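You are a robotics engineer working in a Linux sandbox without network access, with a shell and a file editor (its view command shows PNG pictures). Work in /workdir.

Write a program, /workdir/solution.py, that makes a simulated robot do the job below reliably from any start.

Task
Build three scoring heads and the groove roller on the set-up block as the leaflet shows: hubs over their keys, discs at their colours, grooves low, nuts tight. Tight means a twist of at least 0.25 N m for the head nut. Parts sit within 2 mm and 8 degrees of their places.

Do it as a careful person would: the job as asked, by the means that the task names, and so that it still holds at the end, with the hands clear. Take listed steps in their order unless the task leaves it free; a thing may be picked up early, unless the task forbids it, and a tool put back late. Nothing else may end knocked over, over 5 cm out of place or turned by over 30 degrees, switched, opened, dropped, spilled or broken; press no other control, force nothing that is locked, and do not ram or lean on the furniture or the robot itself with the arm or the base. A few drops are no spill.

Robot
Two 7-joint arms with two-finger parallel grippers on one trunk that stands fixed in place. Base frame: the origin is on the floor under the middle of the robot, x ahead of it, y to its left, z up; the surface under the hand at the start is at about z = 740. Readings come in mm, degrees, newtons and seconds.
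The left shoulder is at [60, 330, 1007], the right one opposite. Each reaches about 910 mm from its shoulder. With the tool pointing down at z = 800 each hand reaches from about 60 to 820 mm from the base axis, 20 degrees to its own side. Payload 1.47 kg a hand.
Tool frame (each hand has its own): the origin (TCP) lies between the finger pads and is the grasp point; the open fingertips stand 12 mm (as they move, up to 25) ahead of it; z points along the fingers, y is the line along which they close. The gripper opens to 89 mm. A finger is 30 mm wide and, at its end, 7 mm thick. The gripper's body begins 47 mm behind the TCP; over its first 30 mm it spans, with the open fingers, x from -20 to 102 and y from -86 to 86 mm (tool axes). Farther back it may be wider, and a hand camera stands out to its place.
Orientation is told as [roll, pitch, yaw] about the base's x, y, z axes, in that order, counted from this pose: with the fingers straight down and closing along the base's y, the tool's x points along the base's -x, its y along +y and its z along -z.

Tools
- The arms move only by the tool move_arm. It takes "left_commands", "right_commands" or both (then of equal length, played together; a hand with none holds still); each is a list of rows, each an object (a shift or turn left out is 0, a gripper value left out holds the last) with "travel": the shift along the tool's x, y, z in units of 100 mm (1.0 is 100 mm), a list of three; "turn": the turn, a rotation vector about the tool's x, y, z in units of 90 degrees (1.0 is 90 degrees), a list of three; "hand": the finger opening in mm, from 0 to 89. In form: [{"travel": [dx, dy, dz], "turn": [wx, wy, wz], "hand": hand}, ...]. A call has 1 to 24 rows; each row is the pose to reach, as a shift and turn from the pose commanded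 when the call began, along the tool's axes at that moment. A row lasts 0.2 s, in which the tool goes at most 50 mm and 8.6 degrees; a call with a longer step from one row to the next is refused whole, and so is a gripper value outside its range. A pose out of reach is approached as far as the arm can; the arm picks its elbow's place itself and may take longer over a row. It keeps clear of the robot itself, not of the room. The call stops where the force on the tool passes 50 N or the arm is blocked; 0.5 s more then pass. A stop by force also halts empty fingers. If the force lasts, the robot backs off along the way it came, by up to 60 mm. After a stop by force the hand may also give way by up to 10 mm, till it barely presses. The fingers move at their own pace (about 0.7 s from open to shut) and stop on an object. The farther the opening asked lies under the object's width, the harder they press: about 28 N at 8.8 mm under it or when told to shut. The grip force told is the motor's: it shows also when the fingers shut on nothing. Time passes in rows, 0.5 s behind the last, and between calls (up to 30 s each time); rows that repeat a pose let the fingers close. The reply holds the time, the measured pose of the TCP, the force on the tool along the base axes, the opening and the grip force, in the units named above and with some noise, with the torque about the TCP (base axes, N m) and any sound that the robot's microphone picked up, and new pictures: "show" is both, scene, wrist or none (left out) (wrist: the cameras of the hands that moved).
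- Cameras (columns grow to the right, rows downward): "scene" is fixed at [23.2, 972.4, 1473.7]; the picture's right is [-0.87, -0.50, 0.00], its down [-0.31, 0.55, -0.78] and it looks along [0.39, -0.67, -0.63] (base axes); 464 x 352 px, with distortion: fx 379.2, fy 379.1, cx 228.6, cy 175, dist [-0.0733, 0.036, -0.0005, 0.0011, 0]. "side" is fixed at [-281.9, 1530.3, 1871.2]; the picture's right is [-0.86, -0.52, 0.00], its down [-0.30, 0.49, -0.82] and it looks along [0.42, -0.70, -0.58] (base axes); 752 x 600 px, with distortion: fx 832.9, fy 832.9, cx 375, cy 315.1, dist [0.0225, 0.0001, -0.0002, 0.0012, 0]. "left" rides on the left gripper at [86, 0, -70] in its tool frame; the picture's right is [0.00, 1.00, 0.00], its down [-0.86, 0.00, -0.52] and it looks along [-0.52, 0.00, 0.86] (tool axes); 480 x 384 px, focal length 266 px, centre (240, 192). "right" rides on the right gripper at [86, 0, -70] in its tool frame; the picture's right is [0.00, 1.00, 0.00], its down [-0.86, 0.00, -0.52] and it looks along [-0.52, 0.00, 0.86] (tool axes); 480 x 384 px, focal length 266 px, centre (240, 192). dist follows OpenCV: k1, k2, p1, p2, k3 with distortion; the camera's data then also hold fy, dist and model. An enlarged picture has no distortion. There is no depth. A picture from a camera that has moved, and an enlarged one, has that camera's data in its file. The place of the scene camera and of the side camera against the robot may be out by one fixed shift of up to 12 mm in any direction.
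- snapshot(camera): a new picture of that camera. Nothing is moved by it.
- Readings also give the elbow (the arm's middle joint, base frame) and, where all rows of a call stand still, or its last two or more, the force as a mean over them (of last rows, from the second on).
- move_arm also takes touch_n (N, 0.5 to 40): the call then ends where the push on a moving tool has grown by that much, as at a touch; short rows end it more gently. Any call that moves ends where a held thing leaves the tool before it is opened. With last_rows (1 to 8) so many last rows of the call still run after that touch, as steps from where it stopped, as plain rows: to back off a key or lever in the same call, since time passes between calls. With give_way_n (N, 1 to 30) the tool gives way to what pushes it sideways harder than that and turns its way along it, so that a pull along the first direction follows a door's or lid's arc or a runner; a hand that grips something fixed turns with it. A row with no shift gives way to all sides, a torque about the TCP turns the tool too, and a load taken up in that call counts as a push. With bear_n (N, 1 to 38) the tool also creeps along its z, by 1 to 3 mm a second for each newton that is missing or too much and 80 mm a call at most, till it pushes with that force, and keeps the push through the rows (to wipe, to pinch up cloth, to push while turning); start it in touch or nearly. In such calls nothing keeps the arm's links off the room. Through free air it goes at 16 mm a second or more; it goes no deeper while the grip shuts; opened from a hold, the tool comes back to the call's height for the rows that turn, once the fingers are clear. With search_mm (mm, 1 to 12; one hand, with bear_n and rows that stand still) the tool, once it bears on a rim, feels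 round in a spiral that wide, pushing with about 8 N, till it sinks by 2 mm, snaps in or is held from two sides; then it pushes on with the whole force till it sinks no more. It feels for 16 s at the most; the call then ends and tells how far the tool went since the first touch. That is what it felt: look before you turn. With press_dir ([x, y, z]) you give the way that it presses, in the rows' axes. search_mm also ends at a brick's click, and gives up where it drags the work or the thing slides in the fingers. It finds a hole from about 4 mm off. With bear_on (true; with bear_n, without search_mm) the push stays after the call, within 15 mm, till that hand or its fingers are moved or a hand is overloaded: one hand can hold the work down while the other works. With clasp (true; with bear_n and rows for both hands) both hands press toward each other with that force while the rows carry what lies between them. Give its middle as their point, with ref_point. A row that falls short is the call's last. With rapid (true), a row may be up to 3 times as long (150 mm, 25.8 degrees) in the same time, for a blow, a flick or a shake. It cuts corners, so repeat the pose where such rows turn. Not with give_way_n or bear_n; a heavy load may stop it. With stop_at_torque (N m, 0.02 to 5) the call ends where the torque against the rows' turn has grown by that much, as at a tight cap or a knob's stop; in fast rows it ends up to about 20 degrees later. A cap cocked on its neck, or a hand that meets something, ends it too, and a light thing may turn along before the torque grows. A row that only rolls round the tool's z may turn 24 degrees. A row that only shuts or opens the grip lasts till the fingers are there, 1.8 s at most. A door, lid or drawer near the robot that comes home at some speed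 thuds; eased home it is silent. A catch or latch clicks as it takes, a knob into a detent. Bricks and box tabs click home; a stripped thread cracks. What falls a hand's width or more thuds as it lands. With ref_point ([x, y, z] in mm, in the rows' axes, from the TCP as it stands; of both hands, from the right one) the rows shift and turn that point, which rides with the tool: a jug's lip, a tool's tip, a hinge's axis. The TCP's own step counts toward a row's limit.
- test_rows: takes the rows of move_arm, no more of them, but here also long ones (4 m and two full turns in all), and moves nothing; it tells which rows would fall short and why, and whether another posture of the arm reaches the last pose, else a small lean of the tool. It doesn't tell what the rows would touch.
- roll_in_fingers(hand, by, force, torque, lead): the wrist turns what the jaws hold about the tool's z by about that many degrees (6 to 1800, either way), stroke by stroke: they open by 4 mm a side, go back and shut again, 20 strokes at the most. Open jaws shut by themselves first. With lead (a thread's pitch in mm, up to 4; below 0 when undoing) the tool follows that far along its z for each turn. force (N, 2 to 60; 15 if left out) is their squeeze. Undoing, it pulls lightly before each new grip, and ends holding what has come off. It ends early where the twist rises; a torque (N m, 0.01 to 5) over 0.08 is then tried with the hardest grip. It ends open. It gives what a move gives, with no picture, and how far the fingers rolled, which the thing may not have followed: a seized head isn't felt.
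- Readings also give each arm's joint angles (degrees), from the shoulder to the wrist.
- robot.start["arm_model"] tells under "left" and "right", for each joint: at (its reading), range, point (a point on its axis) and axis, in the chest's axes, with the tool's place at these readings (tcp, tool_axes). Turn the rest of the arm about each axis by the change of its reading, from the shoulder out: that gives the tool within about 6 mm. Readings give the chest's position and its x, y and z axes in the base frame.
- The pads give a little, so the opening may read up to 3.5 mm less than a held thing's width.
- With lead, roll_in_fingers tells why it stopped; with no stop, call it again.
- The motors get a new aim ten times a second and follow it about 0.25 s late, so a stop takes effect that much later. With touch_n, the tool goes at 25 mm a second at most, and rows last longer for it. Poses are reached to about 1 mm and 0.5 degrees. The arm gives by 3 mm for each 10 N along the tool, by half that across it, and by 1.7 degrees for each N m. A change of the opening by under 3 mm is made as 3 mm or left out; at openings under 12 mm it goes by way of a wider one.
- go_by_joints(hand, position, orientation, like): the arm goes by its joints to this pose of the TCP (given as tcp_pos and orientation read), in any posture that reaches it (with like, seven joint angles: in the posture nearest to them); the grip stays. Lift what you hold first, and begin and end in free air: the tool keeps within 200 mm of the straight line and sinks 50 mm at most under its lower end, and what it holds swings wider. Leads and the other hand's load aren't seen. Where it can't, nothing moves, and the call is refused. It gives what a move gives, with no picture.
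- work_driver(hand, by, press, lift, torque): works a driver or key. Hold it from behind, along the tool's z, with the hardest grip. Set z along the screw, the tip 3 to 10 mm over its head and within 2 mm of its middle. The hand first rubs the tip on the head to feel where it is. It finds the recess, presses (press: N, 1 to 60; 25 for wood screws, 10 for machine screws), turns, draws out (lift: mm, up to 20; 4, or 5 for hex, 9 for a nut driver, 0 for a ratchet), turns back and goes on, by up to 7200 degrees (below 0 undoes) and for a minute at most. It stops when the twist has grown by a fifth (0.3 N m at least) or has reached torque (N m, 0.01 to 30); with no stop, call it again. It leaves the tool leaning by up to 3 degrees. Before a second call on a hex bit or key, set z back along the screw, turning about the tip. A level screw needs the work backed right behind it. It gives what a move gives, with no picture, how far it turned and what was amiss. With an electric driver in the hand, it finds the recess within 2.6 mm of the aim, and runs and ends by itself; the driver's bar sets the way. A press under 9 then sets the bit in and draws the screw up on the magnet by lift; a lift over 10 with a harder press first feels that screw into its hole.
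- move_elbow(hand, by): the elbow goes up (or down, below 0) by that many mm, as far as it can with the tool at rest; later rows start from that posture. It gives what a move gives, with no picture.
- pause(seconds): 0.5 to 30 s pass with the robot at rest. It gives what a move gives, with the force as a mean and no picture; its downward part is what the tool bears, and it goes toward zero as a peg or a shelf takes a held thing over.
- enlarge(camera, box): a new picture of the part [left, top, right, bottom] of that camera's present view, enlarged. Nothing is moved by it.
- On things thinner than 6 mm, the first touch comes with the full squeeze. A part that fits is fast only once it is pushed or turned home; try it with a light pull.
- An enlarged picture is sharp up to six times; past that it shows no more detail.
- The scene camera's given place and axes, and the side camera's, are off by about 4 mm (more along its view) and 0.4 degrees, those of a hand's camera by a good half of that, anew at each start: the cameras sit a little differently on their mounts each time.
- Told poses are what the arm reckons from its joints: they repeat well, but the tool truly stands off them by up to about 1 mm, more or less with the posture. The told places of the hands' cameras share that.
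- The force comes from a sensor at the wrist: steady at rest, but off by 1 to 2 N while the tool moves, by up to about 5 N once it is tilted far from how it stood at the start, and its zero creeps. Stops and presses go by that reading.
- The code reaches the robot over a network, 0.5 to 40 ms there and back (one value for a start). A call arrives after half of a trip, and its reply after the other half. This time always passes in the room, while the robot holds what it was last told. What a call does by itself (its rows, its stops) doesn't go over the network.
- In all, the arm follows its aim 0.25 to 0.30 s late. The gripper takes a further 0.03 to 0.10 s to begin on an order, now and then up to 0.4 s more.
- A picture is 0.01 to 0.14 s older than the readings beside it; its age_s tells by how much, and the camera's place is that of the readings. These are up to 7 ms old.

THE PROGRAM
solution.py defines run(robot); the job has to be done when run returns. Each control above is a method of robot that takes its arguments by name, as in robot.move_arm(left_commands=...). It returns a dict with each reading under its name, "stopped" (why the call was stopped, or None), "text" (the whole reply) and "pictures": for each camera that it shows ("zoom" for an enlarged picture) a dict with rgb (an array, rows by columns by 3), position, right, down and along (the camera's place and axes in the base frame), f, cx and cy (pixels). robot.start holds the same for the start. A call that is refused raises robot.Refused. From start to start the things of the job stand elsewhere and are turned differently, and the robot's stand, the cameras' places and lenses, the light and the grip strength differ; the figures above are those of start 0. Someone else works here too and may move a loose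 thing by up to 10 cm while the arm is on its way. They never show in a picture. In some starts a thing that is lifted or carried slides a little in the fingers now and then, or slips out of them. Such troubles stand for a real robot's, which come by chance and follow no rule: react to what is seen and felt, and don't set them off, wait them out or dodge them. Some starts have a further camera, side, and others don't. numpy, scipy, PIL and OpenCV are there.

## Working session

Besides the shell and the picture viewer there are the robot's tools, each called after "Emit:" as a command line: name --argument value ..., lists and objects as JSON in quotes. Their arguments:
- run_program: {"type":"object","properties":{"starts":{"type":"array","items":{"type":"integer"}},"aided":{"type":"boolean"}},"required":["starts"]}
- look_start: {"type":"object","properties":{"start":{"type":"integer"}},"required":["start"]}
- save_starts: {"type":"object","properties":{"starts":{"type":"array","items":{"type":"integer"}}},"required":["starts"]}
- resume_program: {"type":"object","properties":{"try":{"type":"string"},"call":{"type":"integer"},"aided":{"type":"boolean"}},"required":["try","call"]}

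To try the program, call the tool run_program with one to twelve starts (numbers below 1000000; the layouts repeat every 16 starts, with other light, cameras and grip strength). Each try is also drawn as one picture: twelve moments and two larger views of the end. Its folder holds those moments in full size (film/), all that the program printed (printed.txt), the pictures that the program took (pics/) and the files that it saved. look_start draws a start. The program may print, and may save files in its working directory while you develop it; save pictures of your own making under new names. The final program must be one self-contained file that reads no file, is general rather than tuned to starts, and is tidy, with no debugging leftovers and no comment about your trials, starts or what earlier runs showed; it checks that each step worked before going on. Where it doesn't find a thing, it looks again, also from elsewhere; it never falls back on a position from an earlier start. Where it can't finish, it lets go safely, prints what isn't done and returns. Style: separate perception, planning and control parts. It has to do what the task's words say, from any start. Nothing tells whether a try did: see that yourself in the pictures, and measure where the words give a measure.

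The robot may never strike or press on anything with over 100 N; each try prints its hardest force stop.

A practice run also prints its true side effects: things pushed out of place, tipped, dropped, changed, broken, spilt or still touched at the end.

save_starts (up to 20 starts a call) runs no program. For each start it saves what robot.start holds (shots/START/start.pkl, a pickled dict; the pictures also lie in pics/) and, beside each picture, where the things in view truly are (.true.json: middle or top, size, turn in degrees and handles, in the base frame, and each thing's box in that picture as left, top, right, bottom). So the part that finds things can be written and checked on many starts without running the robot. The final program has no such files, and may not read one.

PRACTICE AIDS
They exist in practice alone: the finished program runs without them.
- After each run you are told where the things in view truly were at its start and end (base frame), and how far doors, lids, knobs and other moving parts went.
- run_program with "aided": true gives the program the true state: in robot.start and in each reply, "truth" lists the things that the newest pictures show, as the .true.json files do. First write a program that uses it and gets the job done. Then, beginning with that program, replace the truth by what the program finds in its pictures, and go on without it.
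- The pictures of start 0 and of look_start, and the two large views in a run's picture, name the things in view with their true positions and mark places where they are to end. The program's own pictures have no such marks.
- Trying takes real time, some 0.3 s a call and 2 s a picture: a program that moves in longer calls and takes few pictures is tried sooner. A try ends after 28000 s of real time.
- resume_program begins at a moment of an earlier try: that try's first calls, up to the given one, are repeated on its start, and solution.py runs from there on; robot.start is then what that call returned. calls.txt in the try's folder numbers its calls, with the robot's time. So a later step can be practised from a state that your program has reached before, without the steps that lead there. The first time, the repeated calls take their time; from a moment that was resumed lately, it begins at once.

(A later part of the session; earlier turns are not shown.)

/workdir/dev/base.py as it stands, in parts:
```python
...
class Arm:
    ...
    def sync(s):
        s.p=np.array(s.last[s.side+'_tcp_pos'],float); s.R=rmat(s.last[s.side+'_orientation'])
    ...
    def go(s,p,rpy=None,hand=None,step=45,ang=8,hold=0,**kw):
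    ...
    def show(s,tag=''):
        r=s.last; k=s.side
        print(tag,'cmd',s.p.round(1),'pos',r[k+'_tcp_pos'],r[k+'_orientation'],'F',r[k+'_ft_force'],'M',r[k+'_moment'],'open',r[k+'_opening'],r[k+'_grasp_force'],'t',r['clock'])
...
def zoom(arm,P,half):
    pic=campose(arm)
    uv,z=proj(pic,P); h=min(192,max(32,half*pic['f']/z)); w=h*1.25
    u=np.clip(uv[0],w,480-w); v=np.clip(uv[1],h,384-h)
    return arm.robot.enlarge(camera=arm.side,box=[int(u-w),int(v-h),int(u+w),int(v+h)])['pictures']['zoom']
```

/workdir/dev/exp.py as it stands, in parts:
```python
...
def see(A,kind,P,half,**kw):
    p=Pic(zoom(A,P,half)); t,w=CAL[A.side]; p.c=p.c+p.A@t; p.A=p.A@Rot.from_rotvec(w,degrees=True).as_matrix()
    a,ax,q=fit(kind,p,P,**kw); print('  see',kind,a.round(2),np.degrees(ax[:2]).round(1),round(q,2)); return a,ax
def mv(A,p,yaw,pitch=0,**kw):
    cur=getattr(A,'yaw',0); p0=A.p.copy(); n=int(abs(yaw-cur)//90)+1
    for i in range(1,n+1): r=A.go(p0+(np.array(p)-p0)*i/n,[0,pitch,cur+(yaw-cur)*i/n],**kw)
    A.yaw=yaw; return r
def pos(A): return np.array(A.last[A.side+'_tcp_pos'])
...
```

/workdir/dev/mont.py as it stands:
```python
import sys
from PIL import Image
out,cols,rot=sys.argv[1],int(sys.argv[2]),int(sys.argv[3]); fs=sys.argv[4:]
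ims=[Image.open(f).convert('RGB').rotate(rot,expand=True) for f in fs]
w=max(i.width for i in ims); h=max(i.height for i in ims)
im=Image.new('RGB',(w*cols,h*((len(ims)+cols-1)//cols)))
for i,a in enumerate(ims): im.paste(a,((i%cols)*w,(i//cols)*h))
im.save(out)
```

Emit:
run_program --starts '[0]'

```text
start 0: the program ran to its end; ended at 120 s after 114 calls; force stops 0; side effects: head nut is still touched; picture: runs/007_start0/film.png
truly, at the start (base frame, mm): head hub middle [403.0, 60.0, 754.0], turned -109.0 degrees; head washer middle [412.0, 629.0, 759.0], turned -87.0 degrees; yellow head disc middle [613.0, 543.0, 758.0], turned -87.0 degrees; head washer middle [418.0, 531.0, 759.0], turned -87.0 degrees; head hub middle [470.0, -59.0, 754.0], turned 20.0 degrees; head washer middle [423.0, 433.0, 759.0], turned -87.0 degrees; red head disc middle [619.0, 445.0, 758.0], turned -17.0 degrees; head washer middle [510.0, 635.0, 759.0], turned -87.0 degrees; head hub middle [428.0, -138.0, 754.0], turned 105.0 degrees; head washer middle [516.0, 537.0, 759.0], turned -87.0 degrees; blue head disc middle [608.0, 640.0, 758.0], turned 53.0 degrees; head washer middle [521.0, 439.0, 759.0], turned -87.0 degrees; bearing sleeve middle [437.0, 140.0, 773.0], turned -160.0 degrees; groove roller middle [656.0, -142.0, 760.0], turned 128.0 degrees; end collar middle [695.0, -237.0, 746.0], turned -58.0 degrees; head nut middle [563.0, 6.0, 761.0], turned -94.0 degrees
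truly, at the end (base frame, mm): head hub middle [547.0, 220.0, 768.0], turned -91.0 degrees; head washer middle [412.0, 629.0, 759.0], turned -87.0 degrees; yellow head disc middle [614.0, 543.0, 758.0], turned -87.0 degrees; head washer middle [418.0, 531.0, 759.0], turned -87.0 degrees; head hub middle [470.0, -59.0, 754.0], turned 20.0 degrees; head washer middle [547.0, 220.0, 771.0], turned -84.0 degrees; red head disc middle [547.0, 220.0, 768.0], turned -17.0 degrees; head washer middle [510.0, 635.0, 759.0], turned -87.0 degrees; head hub middle [428.0, -138.0, 754.0], turned 105.0 degrees; head washer middle [516.0, 537.0, 759.0], turned -87.0 degrees; blue head disc middle [608.0, 640.0, 758.0], turned 53.0 degrees; head washer middle [547.0, 220.0, 765.0], turned -85.0 degrees; bearing sleeve middle [437.0, 140.0, 773.0], turned -160.0 degrees; groove roller middle [656.0, -142.0, 760.0], turned 128.0 degrees; end collar middle [695.0, -237.0, 746.0], turned -58.0 degrees; head nut middle [547.0, 220.0, 783.0], turned -96.0 degrees
4.6 t 94.9
   err [ 0.17 -0.5   1.77]
d1.0 cmd [546.8 219.3 802.1] pos [547.3, 218.4, 802.6] [0.0, -0.2, 90.3] F [-0.3, -0.3, -0.4] M [0.05, -0.04, -0.01] open 64.4 24.5 t 95.9
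   err [ 0.47 -0.9  -0.53]
d3.0 cmd [546.8 219.3 800.1] pos [547.3, 218.8, 799.9] [0.0, -0.2, 90.3] F [-0.8, 0.1, 0.0] M [0.02, -0.11, 0.0] open 64.4 24.7 t 96.8
   err [ 0.47 -0.5  -3.23]
d6.0 cmd [546.8 219.3 797.1] pos [547.2, 218.9, 797.9] [0.1, -0.2, 90.3] F [-1.3, 0.2, 1.0] M [0.04, -0.07, 0.0] open 64.4 24.0 t 97.8
   err [ 0.37 -0.4  -5.23]
stopped stopped in row 3 (left hand): the force on the tool changed by as much as was asked; the commanded pose now lies on the row's line, as far along as the tool got
d10.0 cmd [546.9 218.8 796.5] pos [546.9, 218.8, 796.5] [0.0, -0.2, 90.3] F [-0.8, 0.1, 0.6] M [0.02, -0.11, 0.0] open 64.4 24.5 t 99.0
   err [ 0.07 -0.5  -6.63]
  see washer [546.48 218.64 780.68] [-0.3 -1.5] 0.43
  see washer [546.44 221.33 773.05] [ 2.  -1.5] 0.39
  see nut [562.76   7.68 765.31] [0. 0.] 0.84
down cmd [562.8   7.7 781.3] pos [562.0, 7.3, 781.4] [0.0, -0.1, 89.9] F [0.0, -0.1, -0.3] M [0.02, 0.01, 0.0] open 66.3 0.2 t 106.4
closed cmd [562.8   7.7 781.3] pos [561.9, 7.4, 781.3] [0.0, -0.1, 89.9] F [0.0, -0.2, -0.3] M [0.04, -0.02, -0.02] open 50.3 25.9 t 108.2
  see nut [561.49   7.45 765.44] [-0.1 -0.5] 0.88
lifted cmd [562.8   7.7 860. ] pos [561.7, 7.8, 860.4] [0.0, -0.1, 89.9] F [-0.3, -0.5, -0.7] M [0.06, -0.04, 0.0] open 50.3 26.1 t 111.0
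  see nut [561.45   7.55 844.8 ] [ 0.1 -0.4] 0.88
off [ -0.41   0.05 -15.86] [ -0.25  -0.25 -15.6 ]
  see nut [546.48 219.9  797.83] [ 0.  -0.7] 0.84
above cmd [547.  219.3 810.6] pos [546.8, 219.6, 810.4] [0.0, -0.1, 89.9] F [0.0, -0.4, -0.4] M [0.05, 0.01, -0.01] open 50.3 25.9 t 117.0
   err [-0.19  0.33  1.8 ]
d1.0 cmd [547.  219.3 807.6] pos [547.2, 219.5, 808.0] [0.0, -0.1, 89.9] F [0.0, -0.1, -0.6] M [0.01, 0.0, -0.01] open 50.3 25.9 t 118.1
   err [ 0.21  0.23 -0.6 ]
d3.0 cmd [547.  219.3 805.6] pos [547.4, 219.4, 805.6] [0.0, -0.1, 89.9] F [-0.1, -0.4, -0.6] M [0.05, -0.01, 0.0] open 50.3 25.6 t 119.1
   err [ 0.41  0.13 -3.  ]
stopped stopped in row 3 (left hand): the force on the tool changed by as much as was asked; the commanded pose now lies on the row's line, as far along as the tool got
d6.0 cmd [547.  219.5 802.9] pos [547.0, 219.5, 802.9] [0.0, -0.1, 89.9] F [-0.4, -0.5, 0.0] M [0.09, -0.04, 0.0] open 50.3 25.6 t 120.5
   err [ 0.01  0.23 -5.7 ]
  see nut [546.47 222.01 786.69] [-0.1  0. ] 0.79
```

```bash
cd /workdir; sed 's/stopped stopped in row.*/STOP/' runs/007_start0/printed.txt | cut -c1-170 | head -105; cd runs/007_start0/pics;  python3 /workdir/dev/mont.py /tmp/a.png 6 180 $(ls *zoom.png | head -30); python3 -c "
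from PIL import Image
im=Image.open('/tmp/a.png'); im.resize((im.width*2//3,im.height*2//3),Image.LANCZOS).save('/tmp/a.png')"
```

```text
  see peg [546.26 220.69 779.66] [0. 0.] 0.97
  see hub [402.26  60.94 768.39] [0. 0.] 0.67
down cmd [402.3  60.9 777.8] pos [402.4, 60.8, 777.8] [0.0, 0.2, 11.1] F [-0.4, -0.2, -0.1] M [0.03, -0.05, 0.0] open 48.8 0.1 t 10.4
closed cmd [402.3  60.9 777.8] pos [401.8, 61.6, 778.1] [0.0, 0.2, 11.1] F [-0.6, 0.0, -0.1] M [0.03, -0.08, -0.01] open 33.1 25.9 t 12.2
  see hub [401.2   62.42 769.33] [-1.1 -0.2] 0.64
lifted cmd [402.3  60.9 860. ] pos [402.5, 61.7, 859.8] [0.0, 0.2, 11.1] F [-0.6, -0.3, -1.7] M [0.04, -0.09, 0.0] open 33.1 26.0 t 14.8
  see hub [402.1   62.37 851.62] [-1.1 -0.2] 0.61
off [-0.6   0.82 -8.77] [-0.4   0.67 -8.18]
  see hub [546.23 221.07 813.24] [-1.3 -0.7] 0.58
above cmd [546.7 219.9 818.4] pos [546.9, 220.5, 818.4] [0.1, 0.0, 30.1] F [0.0, -0.2, -1.3] M [0.04, 0.02, 0.0] open 33.1 25.8 t 19.2
   err [0.17 0.58 1.99]
d1.0 cmd [546.7 219.9 815.4] pos [547.0, 220.5, 815.3] [0.1, 0.0, 30.1] F [-0.6, -0.5, -1.6] M [0.05, -0.05, 0.0] open 33.1 26.1 t 20.1
   err [ 0.27  0.58 -1.11]
d3.0 cmd [546.7 219.9 813.4] pos [546.3, 220.0, 813.2] [0.1, 0.1, 30.0] F [-1.3, -1.3, -1.8] M [0.02, 0.03, 0.0] open 33.1 26.2 t 21.2
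   err [-0.43  0.08 -3.21]
d6.0 cmd [546.7 219.9 810.4] pos [546.5, 219.8, 810.4] [0.1, 0.0, 30.1] F [-0.3, -0.4, -1.1] M [-0.03, 0.02, 0.0] open 33.1 26.0 t 22.2
   err [-0.23 -0.12 -6.01]
d10.0 cmd [546.7 219.9 806.4] pos [546.3, 220.0, 805.9] [0.1, 0.0, 30.1] F [-0.6, -0.7, -1.5] M [0.05, 0.01, -0.01] open 33.1 25.8 t 23.4
   err [ -0.43   0.08 -10.51]
d14.0 cmd [546.7 219.9 802.4] pos [546.8, 220.0, 804.4] [0.1, 0.1, 30.1] F [-4.1, -0.6, 2.5] M [0.03, 0.07, -0.01] open 33.1 25.9 t 24.6
   err [  0.07   0.08 -12.01]
d18.0 cmd [546.7 219.9 798.4] pos [547.4, 220.3, 803.0] [0.1, -0.1, 30.1] F [-4.3, 0.8, 6.7] M [0.03, 0.05, 0.0] open 33.1 26.3 t 25.7
   err [  0.67   0.38 -13.41]
d22.0 cmd [546.7 219.9 794.4] pos [547.0, 220.5, 794.5] [0.1, 0.0, 30.1] F [-0.4, -0.1, -2.2] M [-0.02, -0.09, 0.0] open 33.1 25.9 t 26.9
   err [  0.27   0.58 -21.91]
d27.0 cmd [546.7 219.9 789.4] pos [547.3, 220.3, 790.1] [0.1, -0.1, 30.1] F [-0.2, -0.2, 0.5] M [0.02, 0.01, 0.0] open 33.1 26.2 t 28.2
   err [  0.57   0.38 -26.31]
  see hub [547.85 221.51 781.76] [-1.8  0. ] 0.6
  see hub [546.57 219.47 784.63] [0. 0.] 0.66
  see washer [520.63 440.5  760.56] [0. 0.] 0.62
down cmd [520.6 440.5 775. ] pos [520.9, 440.6, 774.8] [0.1, -0.1, 90.1] F [-0.5, -0.4, -0.1] M [0.06, -0.05, 0.0] open 80.3 0.0 t 38.4
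closed cmd [520.6 440.5 775. ] pos [520.9, 440.7, 774.9] [0.0, -0.1, 90.1] F [-0.6, -0.3, 0.5] M [0.07, -0.09, 0.0] open 64.4 25.7 t 40.2
  see washer [520.28 440.07 760.34] [-0.  -0.3] 0.66
lifted cmd [520.6 440.5 860. ] pos [520.7, 441.0, 860.4] [0.1, -0.1, 90.1] F [-0.4, 0.0, -0.3] M [0.01, -0.06, -0.01] open 64.4 25.8 t 42.8
  see washer [520.22 440.31 845.79] [-0.  -0.4] 0.56
off [ -0.62  -0.63 -14.56] [ -0.48  -0.69 -14.61]
  see washer [546.14 219.63 794.61] [ 1.4 -1.1] 0.52
above cmd [547.1 220.2 804.4] pos [546.9, 220.4, 804.4] [-0.1, 0.1, 89.9] F [-0.2, -0.2, -0.6] M [0.02, -0.03, 0.0] open 64.4 25.6 t 47.6
   err [-0.23  0.16  1.98]
d1.0 cmd [547.1 220.2 801.4] pos [547.4, 220.3, 801.8] [-0.1, 0.1, 89.9] F [-0.1, -0.1, -0.6] M [0.01, -0.01, -0.01] open 64.4 25.7 t 48.6
   err [ 0.27  0.06 -0.62]
d3.0 cmd [547.1 220.2 799.4] pos [547.2, 220.6, 799.0] [-0.1, 0.1, 89.9] F [-0.1, -0.4, -0.6] M [0.06, 0.0, 0.0] open 64.4 25.5 t 49.5
   err [ 0.07  0.36 -3.42]
d6.0 cmd [547.1 220.2 796.4] pos [547.2, 220.5, 796.9] [-0.1, 0.0, 89.9] F [-0.5, 0.0, 0.3] M [0.06, -0.01, -0.01] open 64.4 25.5 t 50.5
   err [ 0.07  0.26 -5.52]
d10.0 cmd [547.1 220.2 792.4] pos [547.1, 221.2, 793.0] [-0.1, 0.1, 89.9] F [-1.1, 0.7, 1.8] M [0.03, -0.05, 0.01] open 64.4 26.3 t 51.6
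   err [-0.03  0.96 -9.42]
d14.0 cmd [547.1 220.2 788.4] pos [547.3, 221.1, 788.4] [0.0, 0.0, 89.9] F [-1.7, 2.0, 0.0] M [0.07, -0.03, 0.0] open 64.4 25.5 t 52.8
   err [  0.17   0.86 -14.02]
d20.0 cmd [547.1 220.2 782.4] pos [547.5, 220.8, 783.2] [-0.1, 0.1, 89.9] F [-0.8, 0.0, 0.6] M [0.02, -0.03, -0.01] open 64.4 25.8 t 54.2
   err [  0.37   0.56 -19.22]
  see washer [546.85 220.91 768.15] [-0.1 -3.9] 0.51
  see washer [547.04 220.49 768.49] [ 1.7 -8.3] 0.39
  see disc [618.4  445.67 760.22] [0. 0.] 0.96
down cmd [618.4 445.7 774. ] pos [618.5, 446.4, 774.0] [0.0, 0.1, 89.9] F [-0.4, -0.4, 0.3] M [0.07, -0.06, -0.01] open 85.0 0.0 t 62.0
closed cmd [618.4 445.7 774. ] pos [618.4, 446.5, 774.2] [-0.1, 0.1, 89.9] F [-0.4, -0.4, 0.7] M [0.07, -0.05, -0.01] open 68.6 23.3 t 63.8
  see disc [617.68 445.36 759.78] [ 0.2 -0.2] 0.92
lifted cmd [618.4 445.7 860. ] pos [618.3, 446.1, 860.3] [0.0, 0.1, 89.8] F [-0.3, 0.0, 0.1] M [0.0, -0.03, -0.02] open 68.6 22.9 t 66.4
  see disc [618.14 445.26 845.78] [ 0.2 -0.7] 0.92
off [ -0.72  -1.14 -14.42] [ -0.16  -0.84 -14.52]
  see disc [545.96 220.35 793.13] [ 0.2 -0.6] 0.9
above cmd [547.  220.1 803.3] pos [546.9, 221.0, 803.3] [0.0, 0.1, 89.9] F [-0.4, -0.4, 0.1] M [0.05, -0.05, -0.01] open 68.6 22.9 t 71.4
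   err [-0.11  0.87  2.  ]
d1.0 cmd [547.  220.1 800.3] pos [547.2, 220.9, 800.2] [0.0, 0.1, 89.9] F [-0.2, 0.0, -0.1] M [-0.01, -0.03, 0.0] open 68.6 23.0 t 72.3
   err [ 0.19  0.77 -1.1 ]
d3.0 cmd [547.  220.1 798.3] pos [547.4, 221.0, 797.8] [0.0, 0.1, 89.9] F [-0.2, -0.7, -0.1] M [0.09, -0.03, -0.01] open 68.6 23.2 t 73.3
   err [ 0.39  0.87 -3.5 ]
d6.0 cmd [547.  220.1 795.3] pos [547.1, 221.1, 795.0] [0.0, 0.1, 89.9] F [-0.2, -0.4, 0.6] M [0.09, -0.01, -0.01] open 68.6 23.1 t 74.2
   err [ 0.09  0.97 -6.3 ]
d10.0 cmd [547.  220.1 791.3] pos [547.1, 221.2, 791.1] [0.0, 0.1, 89.9] F [-0.8, -0.6, -0.1] M [0.1, -0.11, -0.01] open 68.6 23.4 t 75.4
   err [  0.09   1.07 -10.2 ]
d14.0 cmd [547.  220.1 787.3] pos [547.2, 220.8, 787.4] [0.0, 0.1, 89.8] F [-0.1, -0.4, 0.1] M [0.06, 0.0, -0.01] open 68.6 23.3 t 76.6
   err [  0.19   0.67 -13.9 ]
STOP
d20.0 cmd [547.  220.9 784.3] pos [547.0, 220.9, 784.3] [-0.1, 0.1, 89.9] F [-0.9, -0.2, 1.2] M [0.04, -0.06, -0.01] open 68.6 23.2 t 78.1
   err [-1.0e-02  7.7e-01 -1.7e+01]
  see disc [546.85 220.22 770.05] [ 0.2 -0.6] 0.68
  see disc [546.87 220.67 769.82] [-0.1 -0.6] 0.75
  see washer [422.81 434.78 760.35] [0. 0.] 0.62
down cmd [422.8 434.8 775. ] pos [422.1, 434.3, 775.3] [0.0, -0.2, 90.3] F [-0.5, -0.3, 0.2] M [0.05, -0.07, -0.01] open 80.7 0.0 t 85.9
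closed cmd [422.8 434.8 775. ] pos [422.0, 434.3, 775.4] [0.0, -0.2, 90.3] F [-0.9, -0.2, 0.4] M [0.03, -0.1, -0.01] open 64.4 24.6 t 87.5
  see washer [421.7  434.28 760.13] [-0.1 -0.4] 0.61
lifted cmd [422.8 434.8 860. ] pos [422.8, 434.3, 860.5] [0.0, -0.2, 90.3] F [-0.2, -0.1, -0.6] M [0.01, -0.03, 0.0] open 64.4 24.7 t 90.1
  see washer [422.34 434.06 846.07] [-0.7  0.8] 0.54
off [ -0.3   -0.02 -15.27] [ -0.46  -0.24 -14.43]
  see washer [547.34 219.37 793.5 ] [ 0.6 -1.4] 0.52
above cmd [546.8 219.3 805.1] pos [547.0, 218.8, 804.9] [0.0, -0.2, 90.3] F [-0.3, -0.8, -0.6] M [0.12, -0.05, 0.0] open 64.4 24.6 t 94.9
   err [ 0.17 -0.5   1.77]
d1.0 cmd [546.8 219.3 802.1] pos [547.3, 218.4, 802.6] [0.0, -0.2, 90.3] F [-0.3, -0.3, -0.4] M [0.05, -0.04, -0.01] open 64.4 24.5 t 95.9
   err [ 0.47 -0.9  -0.53]
d3.0 cmd [546.8 219.3 800.1] pos [547.3, 218.8, 799.9] [0.0, -0.2, 90.3] F [-0.8, 0.1, 0.0] M [0.02, -0.11, 0.0] open 64.4 24.7 t 96.8
   err [ 0.47 -0.5  -3.23]
d6.0 cmd [546.8 219.3 797.1] pos [547.2, 218.9, 797.9] [0.1, -0.2, 90.3] F [-1.3, 0.2, 1.0] M [0.04, -0.07, 0.0] open 64.4 24.0 t 97.8
   err [ 0.37 -0.4  -5.23]
STOP
d10.0 cmd [546.9 218.8 796.5] pos [546.9, 218.8, 796.5] [0.0, -0.2, 90.3] F [-0.8, 0.1, 0.6] M [0.02, -0.11, 0.0] open 64.4 24.5 t 99.0
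   err [ 0.07 -0.5  -6.63]
  see washer [546.48 218.64 780.68] [-0.3 -1.5] 0.43
  see washer [546.44 221.33 773.05] [ 2.  -1.5] 0.39
  see nut [562.76   7.68 765.31] [0. 0.] 0.84
down cmd [562.8   7.7 781.3] pos [562.0, 7.3, 781.4] [0.0, -0.1, 89.9] F [0.0, -0.1, -0.3] M [0.02, 0.01, 0.0] open 66.3 0.2 t 106.4
closed cmd [562.8   7.7 781.3] pos [561.9, 7.4, 781.3] [0.0, -0.1, 89.9] F [0.0, -0.2, -0.3] M [0.04, -0.02, -0.02] open 50.3 25.9 t 108.2
  see nut [561.49   7.45 765.44] [-0.1 -0.5] 0.88
lifted cmd [562.8   7.7 860. ] pos [561.7, 7.8, 860.4] [0.0, -0.1, 89.9] F [-0.3, -0.5, -0.7] M [0.06, -0.04, 0.0] open 50.3 26.1 t 111.0
  see nut [561.45   7.55 844.8 ] [ 0.1 -0.4] 0.88
```

View /tmp/a.png

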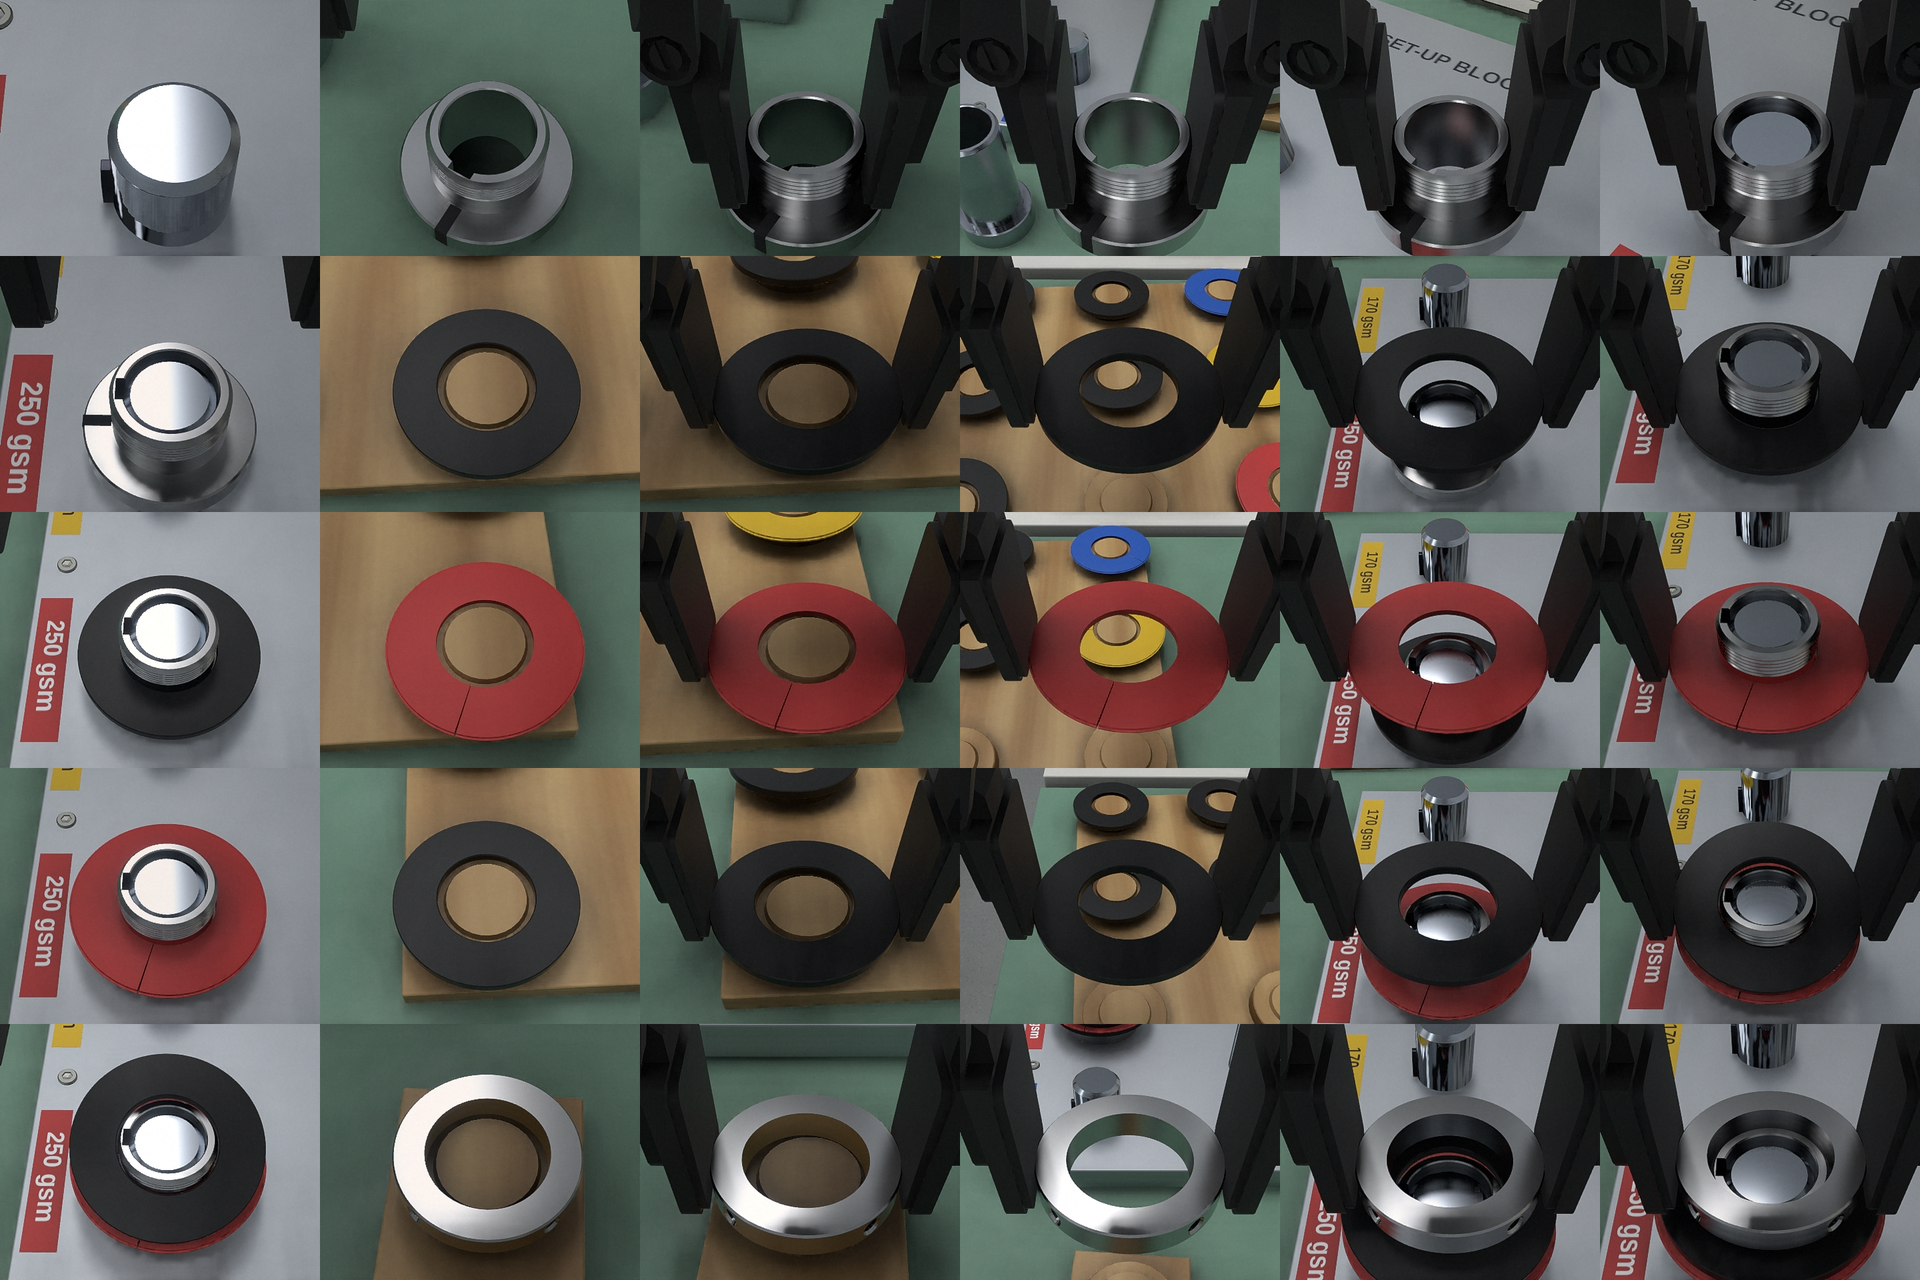

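```bash
cd /workdir; tail -3 runs/007_start0/calls.txt; cat dev/base.py dev/fit0.py dev/exp.py > solution.py; cat >> solution.py <<'E'
def run(robot):
    L=Arm(robot,'left'); L.yaw=90
    for i in range(5):
        r=robot.roll_in_fingers(hand='left',by=720,force=15,torque=0.4,lead=1.5); L.last=r; L.sync(); L.show('roll')
        print([l for l in r['text'].split('\n') if not l.startswith(('left_','right_','chest','clock'))], r['stopped'], r['left_joint angles'])
        see(L,'nut',pos(L)-[0,0,16],34,free='xyzab')
        if r['stopped']: break
    print({k:v for k,v in r.items() if k not in('text','pictures')})
E
```

```text
112 119.1 s move_arm
113 120.5 s move_arm
114 120.5 s enlarge
```

Emit:
resume_program --try "007_start0" --call 114

```text
start 0: the program ran to its end; ended at 237 s after 6 calls; force stops 0; side effects: none; picture: runs/008_start0/film.png
truly, at the start (base frame, mm): head hub middle [403.0, 60.0, 754.0], turned -109.0 degrees; head washer middle [412.0, 629.0, 759.0], turned -87.0 degrees; yellow head disc middle [613.0, 543.0, 758.0], turned -87.0 degrees; head washer middle [418.0, 531.0, 759.0], turned -87.0 degrees; head hub middle [470.0, -59.0, 754.0], turned 20.0 degrees; head washer middle [423.0, 433.0, 759.0], turned -87.0 degrees; red head disc middle [619.0, 445.0, 758.0], turned -17.0 degrees; head washer middle [510.0, 635.0, 759.0], turned -87.0 degrees; head hub middle [428.0, -138.0, 754.0], turned 105.0 degrees; head washer middle [516.0, 537.0, 759.0], turned -87.0 degrees; blue head disc middle [608.0, 640.0, 758.0], turned 53.0 degrees; head washer middle [521.0, 439.0, 759.0], turned -87.0 degrees; bearing sleeve middle [437.0, 140.0, 773.0], turned -160.0 degrees; groove roller middle [656.0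, -142.0, 760.0], turned 128.0 degrees; end collar middle [695.0, -237.0, 746.0], turned -58.0 degrees; head nut middle [563.0, 6.0, 761.0], turned -94.0 degrees
truly, at the end (base frame, mm): head hub middle [547.0, 220.0, 768.0], turned -95.0 degrees; head washer middle [412.0, 629.0, 759.0], turned -87.0 degrees; yellow head disc middle [614.0, 543.0, 758.0], turned -87.0 degrees; head washer middle [418.0, 531.0, 759.0], turned -87.0 degrees; head hub middle [470.0, -59.0, 754.0], turned 20.0 degrees; head washer middle [547.0, 220.0, 771.0], turned -88.0 degrees; red head disc middle [547.0, 220.0, 768.0], turned -21.0 degrees; head washer middle [510.0, 635.0, 759.0], turned -87.0 degrees; head hub middle [428.0, -138.0, 754.0], turned 105.0 degrees; head washer middle [516.0, 537.0, 759.0], turned -87.0 degrees; blue head disc middle [608.0, 640.0, 758.0], turned 53.0 degrees; head washer middle [547.0, 220.0, 765.0], turned -89.0 degrees; bearing sleeve middle [437.0, 140.0, 773.0], turned -160.0 degrees; groove roller middle [656.0, -142.0, 760.0], turned 128.0 degrees; end collar middle [695.0, -237.0, 746.0], turned -58.0 degrees; head nut middle [547.0, 220.0, 777.0], turned -107.0 degrees
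roll cmd [546.9 219.5 800.2] pos [546.9, 219.5, 800.2] [1.0, 0.0, 89.5] F [-0.2, -0.3, -0.6] M [0.04, -0.02, 0.01] open 74.9 0.1 t 170.7
['fingers rolled: 720.0', 'strokes: 5'] None [5.8, 20.4, 7.1, 120.3, -3.5, 40.5, -75.3]
  see nut [546.34 220.85 784.35] [-0.1 -0.6] 0.86
roll cmd [547.3 219.5 799.7] pos [547.3, 219.5, 799.7] [0.9, -0.3, 89.7] F [-0.2, -0.4, -0.3] M [0.06, -0.03, 0.01] open 74.9 0.0 t 223.9
['fingers rolled: 720.0', 'strokes: 6'] None [-11.9, 22.5, 25.5, 120.0, -14.5, 41.4, -67.2]
  see nut [546.5  220.83 781.33] [ 0.  -0.6] 0.92
roll cmd [546.9 219.6 800.1] pos [546.9, 219.6, 800.1] [0.9, 0.0, 65.1] F [0.0, 0.1, -0.4] M [-0.01, 0.01, 0.0] open 74.9 0.1 t 236.8
['fingers rolled: 17.0', 'strokes: 2', 'stopped: the twist at the wrist rose to the torque asked for'] the twist at the wrist rose to the torque asked for [-15.7, 23.1, 29.5, 120.1, -17.2, 41.8, -89.8]
  see nut [546.57 220.86 781.21] [-0.3 -0.6] 0.92
{'stopped': 'the twist at the wrist rose to the torque asked for', 'clock': 236.8, 'left_tcp_pos': [546.9, 219.6, 800.1], 'left_orientation': [0.9, 0.0, 65.1], 'left_ft_force': [0.0, 0.1, -0.4], 'left_mean force': [0.14, -0.03, -0.2], 'left_moment': [-0.01, 0.01, 0.0], 'left_opening': 74.9, 'left_grasp_force': 0.1, 'left_joint angles': [-15.7, 23.1, 29.5, 120.1, -17.2, 41.8, -89.8], 'left_elbow': [218.1, 347.1, 1259.1], 'right_tcp_pos': [422.7, -188.5, 1004.7], 'right_orientation': [0.0, 0.0, -0.1], 'right_ft_force': [0.1, 0.7, 0.3], 'right_mean force': [0.13, 0.86, 0.31], 'right_moment': [-0.12, 0.01, 0.01], 'right_opening': 88.9, 'right_grasp_force': 0.0, 'right_joint angles': [81.0, -28.3, -50.3, 126.8, -22.4, 73.4, -139.0], 'right_elbow': [83.0, -445.1, 1281.1], 'chest position': [0.1, -0.1, 1007.2], 'chest axes': [[1.0, 0.0, 0.0], [0.0, 1.0, 0.0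], [0.0, 0.0, 1.0]], 'fingers rolled': 17.0, 'strokes': 2}
```

```bash
cd /workdir; cat dev/base.py dev/fit0.py dev/exp.py > solution.py; cat >> solution.py <<'E'
def run(robot):
    L=Arm(robot,'left'); L.yaw=65
    L.go([546.8,220,797.5],[0,0,90],hand=62,hold=2); L.go(L.p,hand=0,hold=4); L.show()
    y=90
    for d in [-1]*8+[1]*24:
        y+=d; L.go(L.p,[0,0,y],hold=1); print(y,L.last['left_orientation'],L.last['left_moment'],[l for l in L.last['text'].split('\n') if not l.startswith(('left','right_','chest','clock'))])
    for t in (0.3,0.6,1.0,1.5,2.5):
        r=robot.roll_in_fingers(hand='left',by=90,force=15,torque=t,lead=1.5); L.last=r; L.sync(); L.show('roll')
        print([l for l in r['text'].split('\n') if not l.startswith(('left_','right_','chest','clock'))], [(k['yaw'],k['centre']) for k in r['truth'] if k['name']=='head nut' or k['name']=='head hub' and k['centre'][2]>760])
        L.go([546.8,220,797.5],[0,0,90],hand=62,hold=2); L.go(L.p,hand=0,hold=4)
    L.go(L.p,hand=70,hold=3); L.go(L.p+[0,0,60]); L.yaw=90
    mv(L,[410,300,850],90)
    for pitch in (-10,10,20,35,50):
        mv(L,[410,300,790],180 if pitch>0 else 90,pitch,hand=42,hold=3)
        L.go([410,300,740],touch_n=3,step=2); L.show('tilt %d'%pitch)
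        L.go([410,300,800])
    mv(L,[450,100,1000],180,0)
    R=Arm(robot,'right')
    R.go([450,-160,1000],[0,0,0]); R.go([450,-160,1000],[0,-20,40]); R.go([450,-200,1030],[0,-60,90],hold=2,show='wrist'); R.show()
    for yaw,h in ((180,89),(90,89),(90,65),(90,33)):
        mv(L,[450,100,1000],yaw,0,hand=h,hold=4); R.last=L.last
        robot.snapshot(camera='right'); zoom(R,[450,100,1020],60)
E
```

```text
(no output)
```

Emit:
resume_program --try "008_start0" --call 120 --aided true

```text
start 0: the program ran to its end; ended at 399 s after 88 calls; force stops 0; side effects: none; picture: runs/009_start0/film.png
truly, at the start (base frame, mm): head hub middle [403.0, 60.0, 754.0], turned -109.0 degrees; head washer middle [412.0, 629.0, 759.0], turned -87.0 degrees; yellow head disc middle [613.0, 543.0, 758.0], turned -87.0 degrees; head washer middle [418.0, 531.0, 759.0], turned -87.0 degrees; head hub middle [470.0, -59.0, 754.0], turned 20.0 degrees; head washer middle [423.0, 433.0, 759.0], turned -87.0 degrees; red head disc middle [619.0, 445.0, 758.0], turned -17.0 degrees; head washer middle [510.0, 635.0, 759.0], turned -87.0 degrees; head hub middle [428.0, -138.0, 754.0], turned 105.0 degrees; head washer middle [516.0, 537.0, 759.0], turned -87.0 degrees; blue head disc middle [608.0, 640.0, 758.0], turned 53.0 degrees; head washer middle [521.0, 439.0, 759.0], turned -87.0 degrees; bearing sleeve middle [437.0, 140.0, 773.0], turned -160.0 degrees; groove roller middle [656.0, -142.0, 760.0], turned 128.0 degrees; end collar middle [695.0, -237.0, 746.0], turned -58.0 degrees; head nut middle [563.0, 6.0, 761.0], turned -94.0 degrees
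truly, at the end (base frame, mm): head hub middle [547.0, 220.0, 768.0], turned -95.0 degrees; head washer middle [412.0, 629.0, 759.0], turned -87.0 degrees; yellow head disc middle [614.0, 543.0, 758.0], turned -87.0 degrees; head washer middle [418.0, 531.0, 759.0], turned -87.0 degrees; head hub middle [470.0, -59.0, 754.0], turned 20.0 degrees; head washer middle [547.0, 220.0, 771.0], turned -88.0 degrees; red head disc middle [547.0, 220.0, 768.0], turned -21.0 degrees; head washer middle [510.0, 635.0, 759.0], turned -87.0 degrees; head hub middle [428.0, -138.0, 754.0], turned 105.0 degrees; head washer middle [516.0, 537.0, 759.0], turned -87.0 degrees; blue head disc middle [608.0, 640.0, 758.0], turned 53.0 degrees; head washer middle [547.0, 220.0, 765.0], turned -89.0 degrees; bearing sleeve middle [437.0, 140.0, 773.0], turned -160.0 degrees; groove roller middle [656.0, -142.0, 760.0], turned 128.0 degrees; end collar middle [695.0, -237.0, 746.0], turned -58.0 degrees; head nut middle [547.0, 220.0, 777.0], turned -107.0 degrees
 0.0] open 75.3 0.1 t 283.4
['fingers rolled: 10.0', 'strokes: 2', 'stopped: the twist at the wrist rose to the torque asked for'] [(-91.0, [547.0, 220.0, 768.0]), (-103.0, [547.0, 220.0, 777.0]), (-94.0, [556.0, -81.0, 761.0])]
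roll cmd [546.9 220.  797.4] pos [546.9, 220.0, 797.4] [-0.1, 0.0, -0.1] F [-0.4, -0.2, -0.4] M [0.04, -0.06, 0.0] open 74.9 0.0 t 295.4
['fingers rolled: 90.0', 'strokes: 2'] [(-95.0, [547.0, 220.0, 768.0]), (-107.0, [547.0, 220.0, 777.0]), (-94.0, [556.0, -81.0, 761.0])]
roll cmd [546.5 220.2 798.3] pos [546.5, 220.2, 798.3] [0.1, -0.2, -0.1] F [-0.2, -0.2, 0.5] M [0.03, -0.03, 0.01] open 74.9 0.1 t 308.7
['fingers rolled: 90.0', 'strokes: 2'] [(-95.0, [547.0, 220.0, 768.0]), (-107.0, [547.0, 220.0, 777.0]), (-94.0, [556.0, -81.0, 761.0])]
roll cmd [546.3 219.9 796.5] pos [546.3, 219.9, 796.5] [0.0, 0.4, -0.1] F [-0.3, -0.8, 0.2] M [0.11, -0.04, 0.01] open 64.0 0.1 t 321.5
['fingers rolled: 90.0', 'strokes: 2'] [(-95.0, [547.0, 220.0, 768.0]), (-107.0, [547.0, 220.0, 777.0]), (-94.0, [556.0, -81.0, 761.0])]
roll cmd [547.7 220.2 797.4] pos [547.7, 220.2, 797.4] [-0.1, -0.5, 0.2] F [0.0, -0.3, -0.1] M [0.04, 0.01, 0.0] open 74.9 0.1 t 333.9
['fingers rolled: 90.0', 'strokes: 2'] [(-95.0, [547.0, 220.0, 768.0]), (-107.0, [547.0, 220.0, 777.0]), (-94.0, [556.0, -81.0, 761.0])]
stopped stopped in row 15 (left hand): the force on the tool changed by as much as was asked; the commanded pose now lies on the row's line, as far along as the tool got
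tilt -10 cmd [409.5 299.7 766.5] pos [409.5, 299.7, 766.5] [0.4, -10.1, 89.8] F [-0.7, -0.6, 0.6] M [0.07, -0.09, -0.02] open 42.1 0.0 t 348.1
stopped stopped in row 15 (left hand): the force on the tool changed by as much as was asked; the commanded pose now lies on the row's line, as far along as the tool got
tilt 10 cmd [410.  299.9 766. ] pos [410.0, 299.9, 766.0] [0.0, 9.7, -179.9] F [-1.5, 0.1, 2.0] M [-0.04, -0.05, -0.01] open 42.1 0.4 t 357.2
tilt 20 cmd [410. 300. 740.] pos [409.0, 301.1, 775.2] [0.6, 20.4, -179.9] F [-0.2, -0.5, 0.2] M [0.05, -0.04, 0.03] open 42.1 0.0 t 362.8
tilt 35 cmd [410. 300. 740.] pos [409.1, 301.0, 774.8] [0.6, 35.2, -179.9] F [-0.7, -0.4, 0.7] M [0.04, -0.04, 0.03] open 42.1 0.0 t 371.9
tilt 50 cmd [410. 300. 740.] pos [408.9, 300.9, 774.8] [0.7, 50.6, -179.5] F [-0.3, -0.4, 0.1] M [0.02, -0.03, 0.04] open 42.1 0.0 t 380.9
 cmd [ 450. -200. 1030.] pos [448.6, -178.8, 1015.8] [5.9, -39.7, 60.6] F [0.0, 0.5, -0.2] M [-0.08, 0.01, -0.03] open 88.9 0.0 t 387.7
```

```bash
cd /workdir; head -36 runs/009_start0/printed.txt | cut -c1-200; cd runs/009_start0/pics;  python3 /workdir/dev/mont.py /tmp/a.png 4 0 $(ls *.png | tail -8)
```

```text
 cmd [546.8 220.  797.5] pos [546.6, 219.9, 798.0] [0.0, 0.1, 90.0] F [-1.3, 0.1, 2.6] M [0.06, -0.06, 0.01] open 50.7 27.5 t 240.6
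89 [0.0, 0.1, 89.4] [0.09, 0.01, 0.21] []
88 [0.0, 0.1, 88.6] [0.02, -0.03, 0.38] []
87 [0.0, 0.1, 87.7] [0.05, -0.09, 0.38] []
86 [0.0, 0.1, 86.5] [0.05, -0.01, 0.37] []
85 [0.0, 0.1, 85.6] [0.12, 0.01, 0.35] []
84 [0.0, 0.1, 84.4] [0.09, -0.03, 0.25] []
83 [0.0, 0.1, 83.3] [0.02, -0.01, 0.23] []
82 [0.0, 0.1, 82.2] [0.04, -0.03, 0.22] []
83 [0.0, 0.1, 82.8] [0.05, 0.05, 0.05] []
84 [0.0, 0.1, 83.8] [0.1, -0.05, -0.01] []
85 [0.0, 0.1, 84.8] [0.0, -0.08, -0.02] []
86 [0.0, 0.1, 85.7] [0.03, -0.05, -0.02] []
87 [0.0, 0.0, 86.7] [0.02, -0.03, -0.03] []
88 [0.0, 0.0, 87.7] [0.03, -0.01, 0.01] []
89 [0.0, 0.0, 88.9] [0.03, 0.02, -0.01] []
90 [0.0, 0.0, 89.9] [0.08, -0.06, 0.02] []
91 [0.0, 0.0, 90.9] [-0.02, -0.02, -0.01] []
92 [0.0, 0.0, 91.8] [0.0, -0.03, -0.01] []
93 [0.0, -0.1, 92.8] [0.08, -0.05, -0.1] []
94 [0.0, -0.1, 93.4] [0.07, -0.03, -0.29] []
95 [0.0, -0.3, 94.3] [0.09, -0.04, -0.43] []
96 [0.0, -0.4, 95.0] [0.12, -0.06, -0.44] []
97 [-0.1, -0.3, 95.9] [0.11, -0.04, -0.47] []
98 [-0.1, -0.3, 97.0] [0.06, -0.02, -0.41] []
99 [0.0, -0.2, 98.3] [0.06, -0.04, -0.36] []
100 [0.0, -0.1, 99.1] [0.0, 0.01, -0.35] []
101 [0.0, -0.1, 100.3] [0.08, -0.03, -0.34] []
102 [0.0, -0.1, 101.4] [0.06, -0.05, -0.23] []
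103 [0.0, -0.1, 102.3] [0.07, 0.0, -0.22] []
104 [0.0, -0.1, 103.4] [0.11, -0.01, -0.22] []
105 [0.0, -0.1, 104.5] [0.16, -0.02, -0.24] []
106 [0.0, -0.1, 105.3] [0.05, -0.05, -0.27] []
roll cmd [546.9 220.  797.9] pos [546.9, 220.0, 797.9] [0.0, -0.1, 89.7] F [-0.1, 0.1, -0.1] M [-0.01, -0.02, 0.0] open 75.3 0.1 t 283.4
['fingers rolled: 10.0', 'strokes: 2', 'stopped: the twist at the wrist rose to the torque asked for'] [(-91.0, [547.0, 220.0, 768.0]), (-103.0, [547.0, 220.0, 777.0]), (-94.0, [556.0, -81.0, 761.0])]
roll cmd [546.9 220.  797.4] pos [546.9, 220.0, 797.4] [-0.1, 0.0, -0.1] F [-0.4, -0.2, -0.4] M [0.04, -0.06, 0.0] open 74.9 0.0 t 295.4
```

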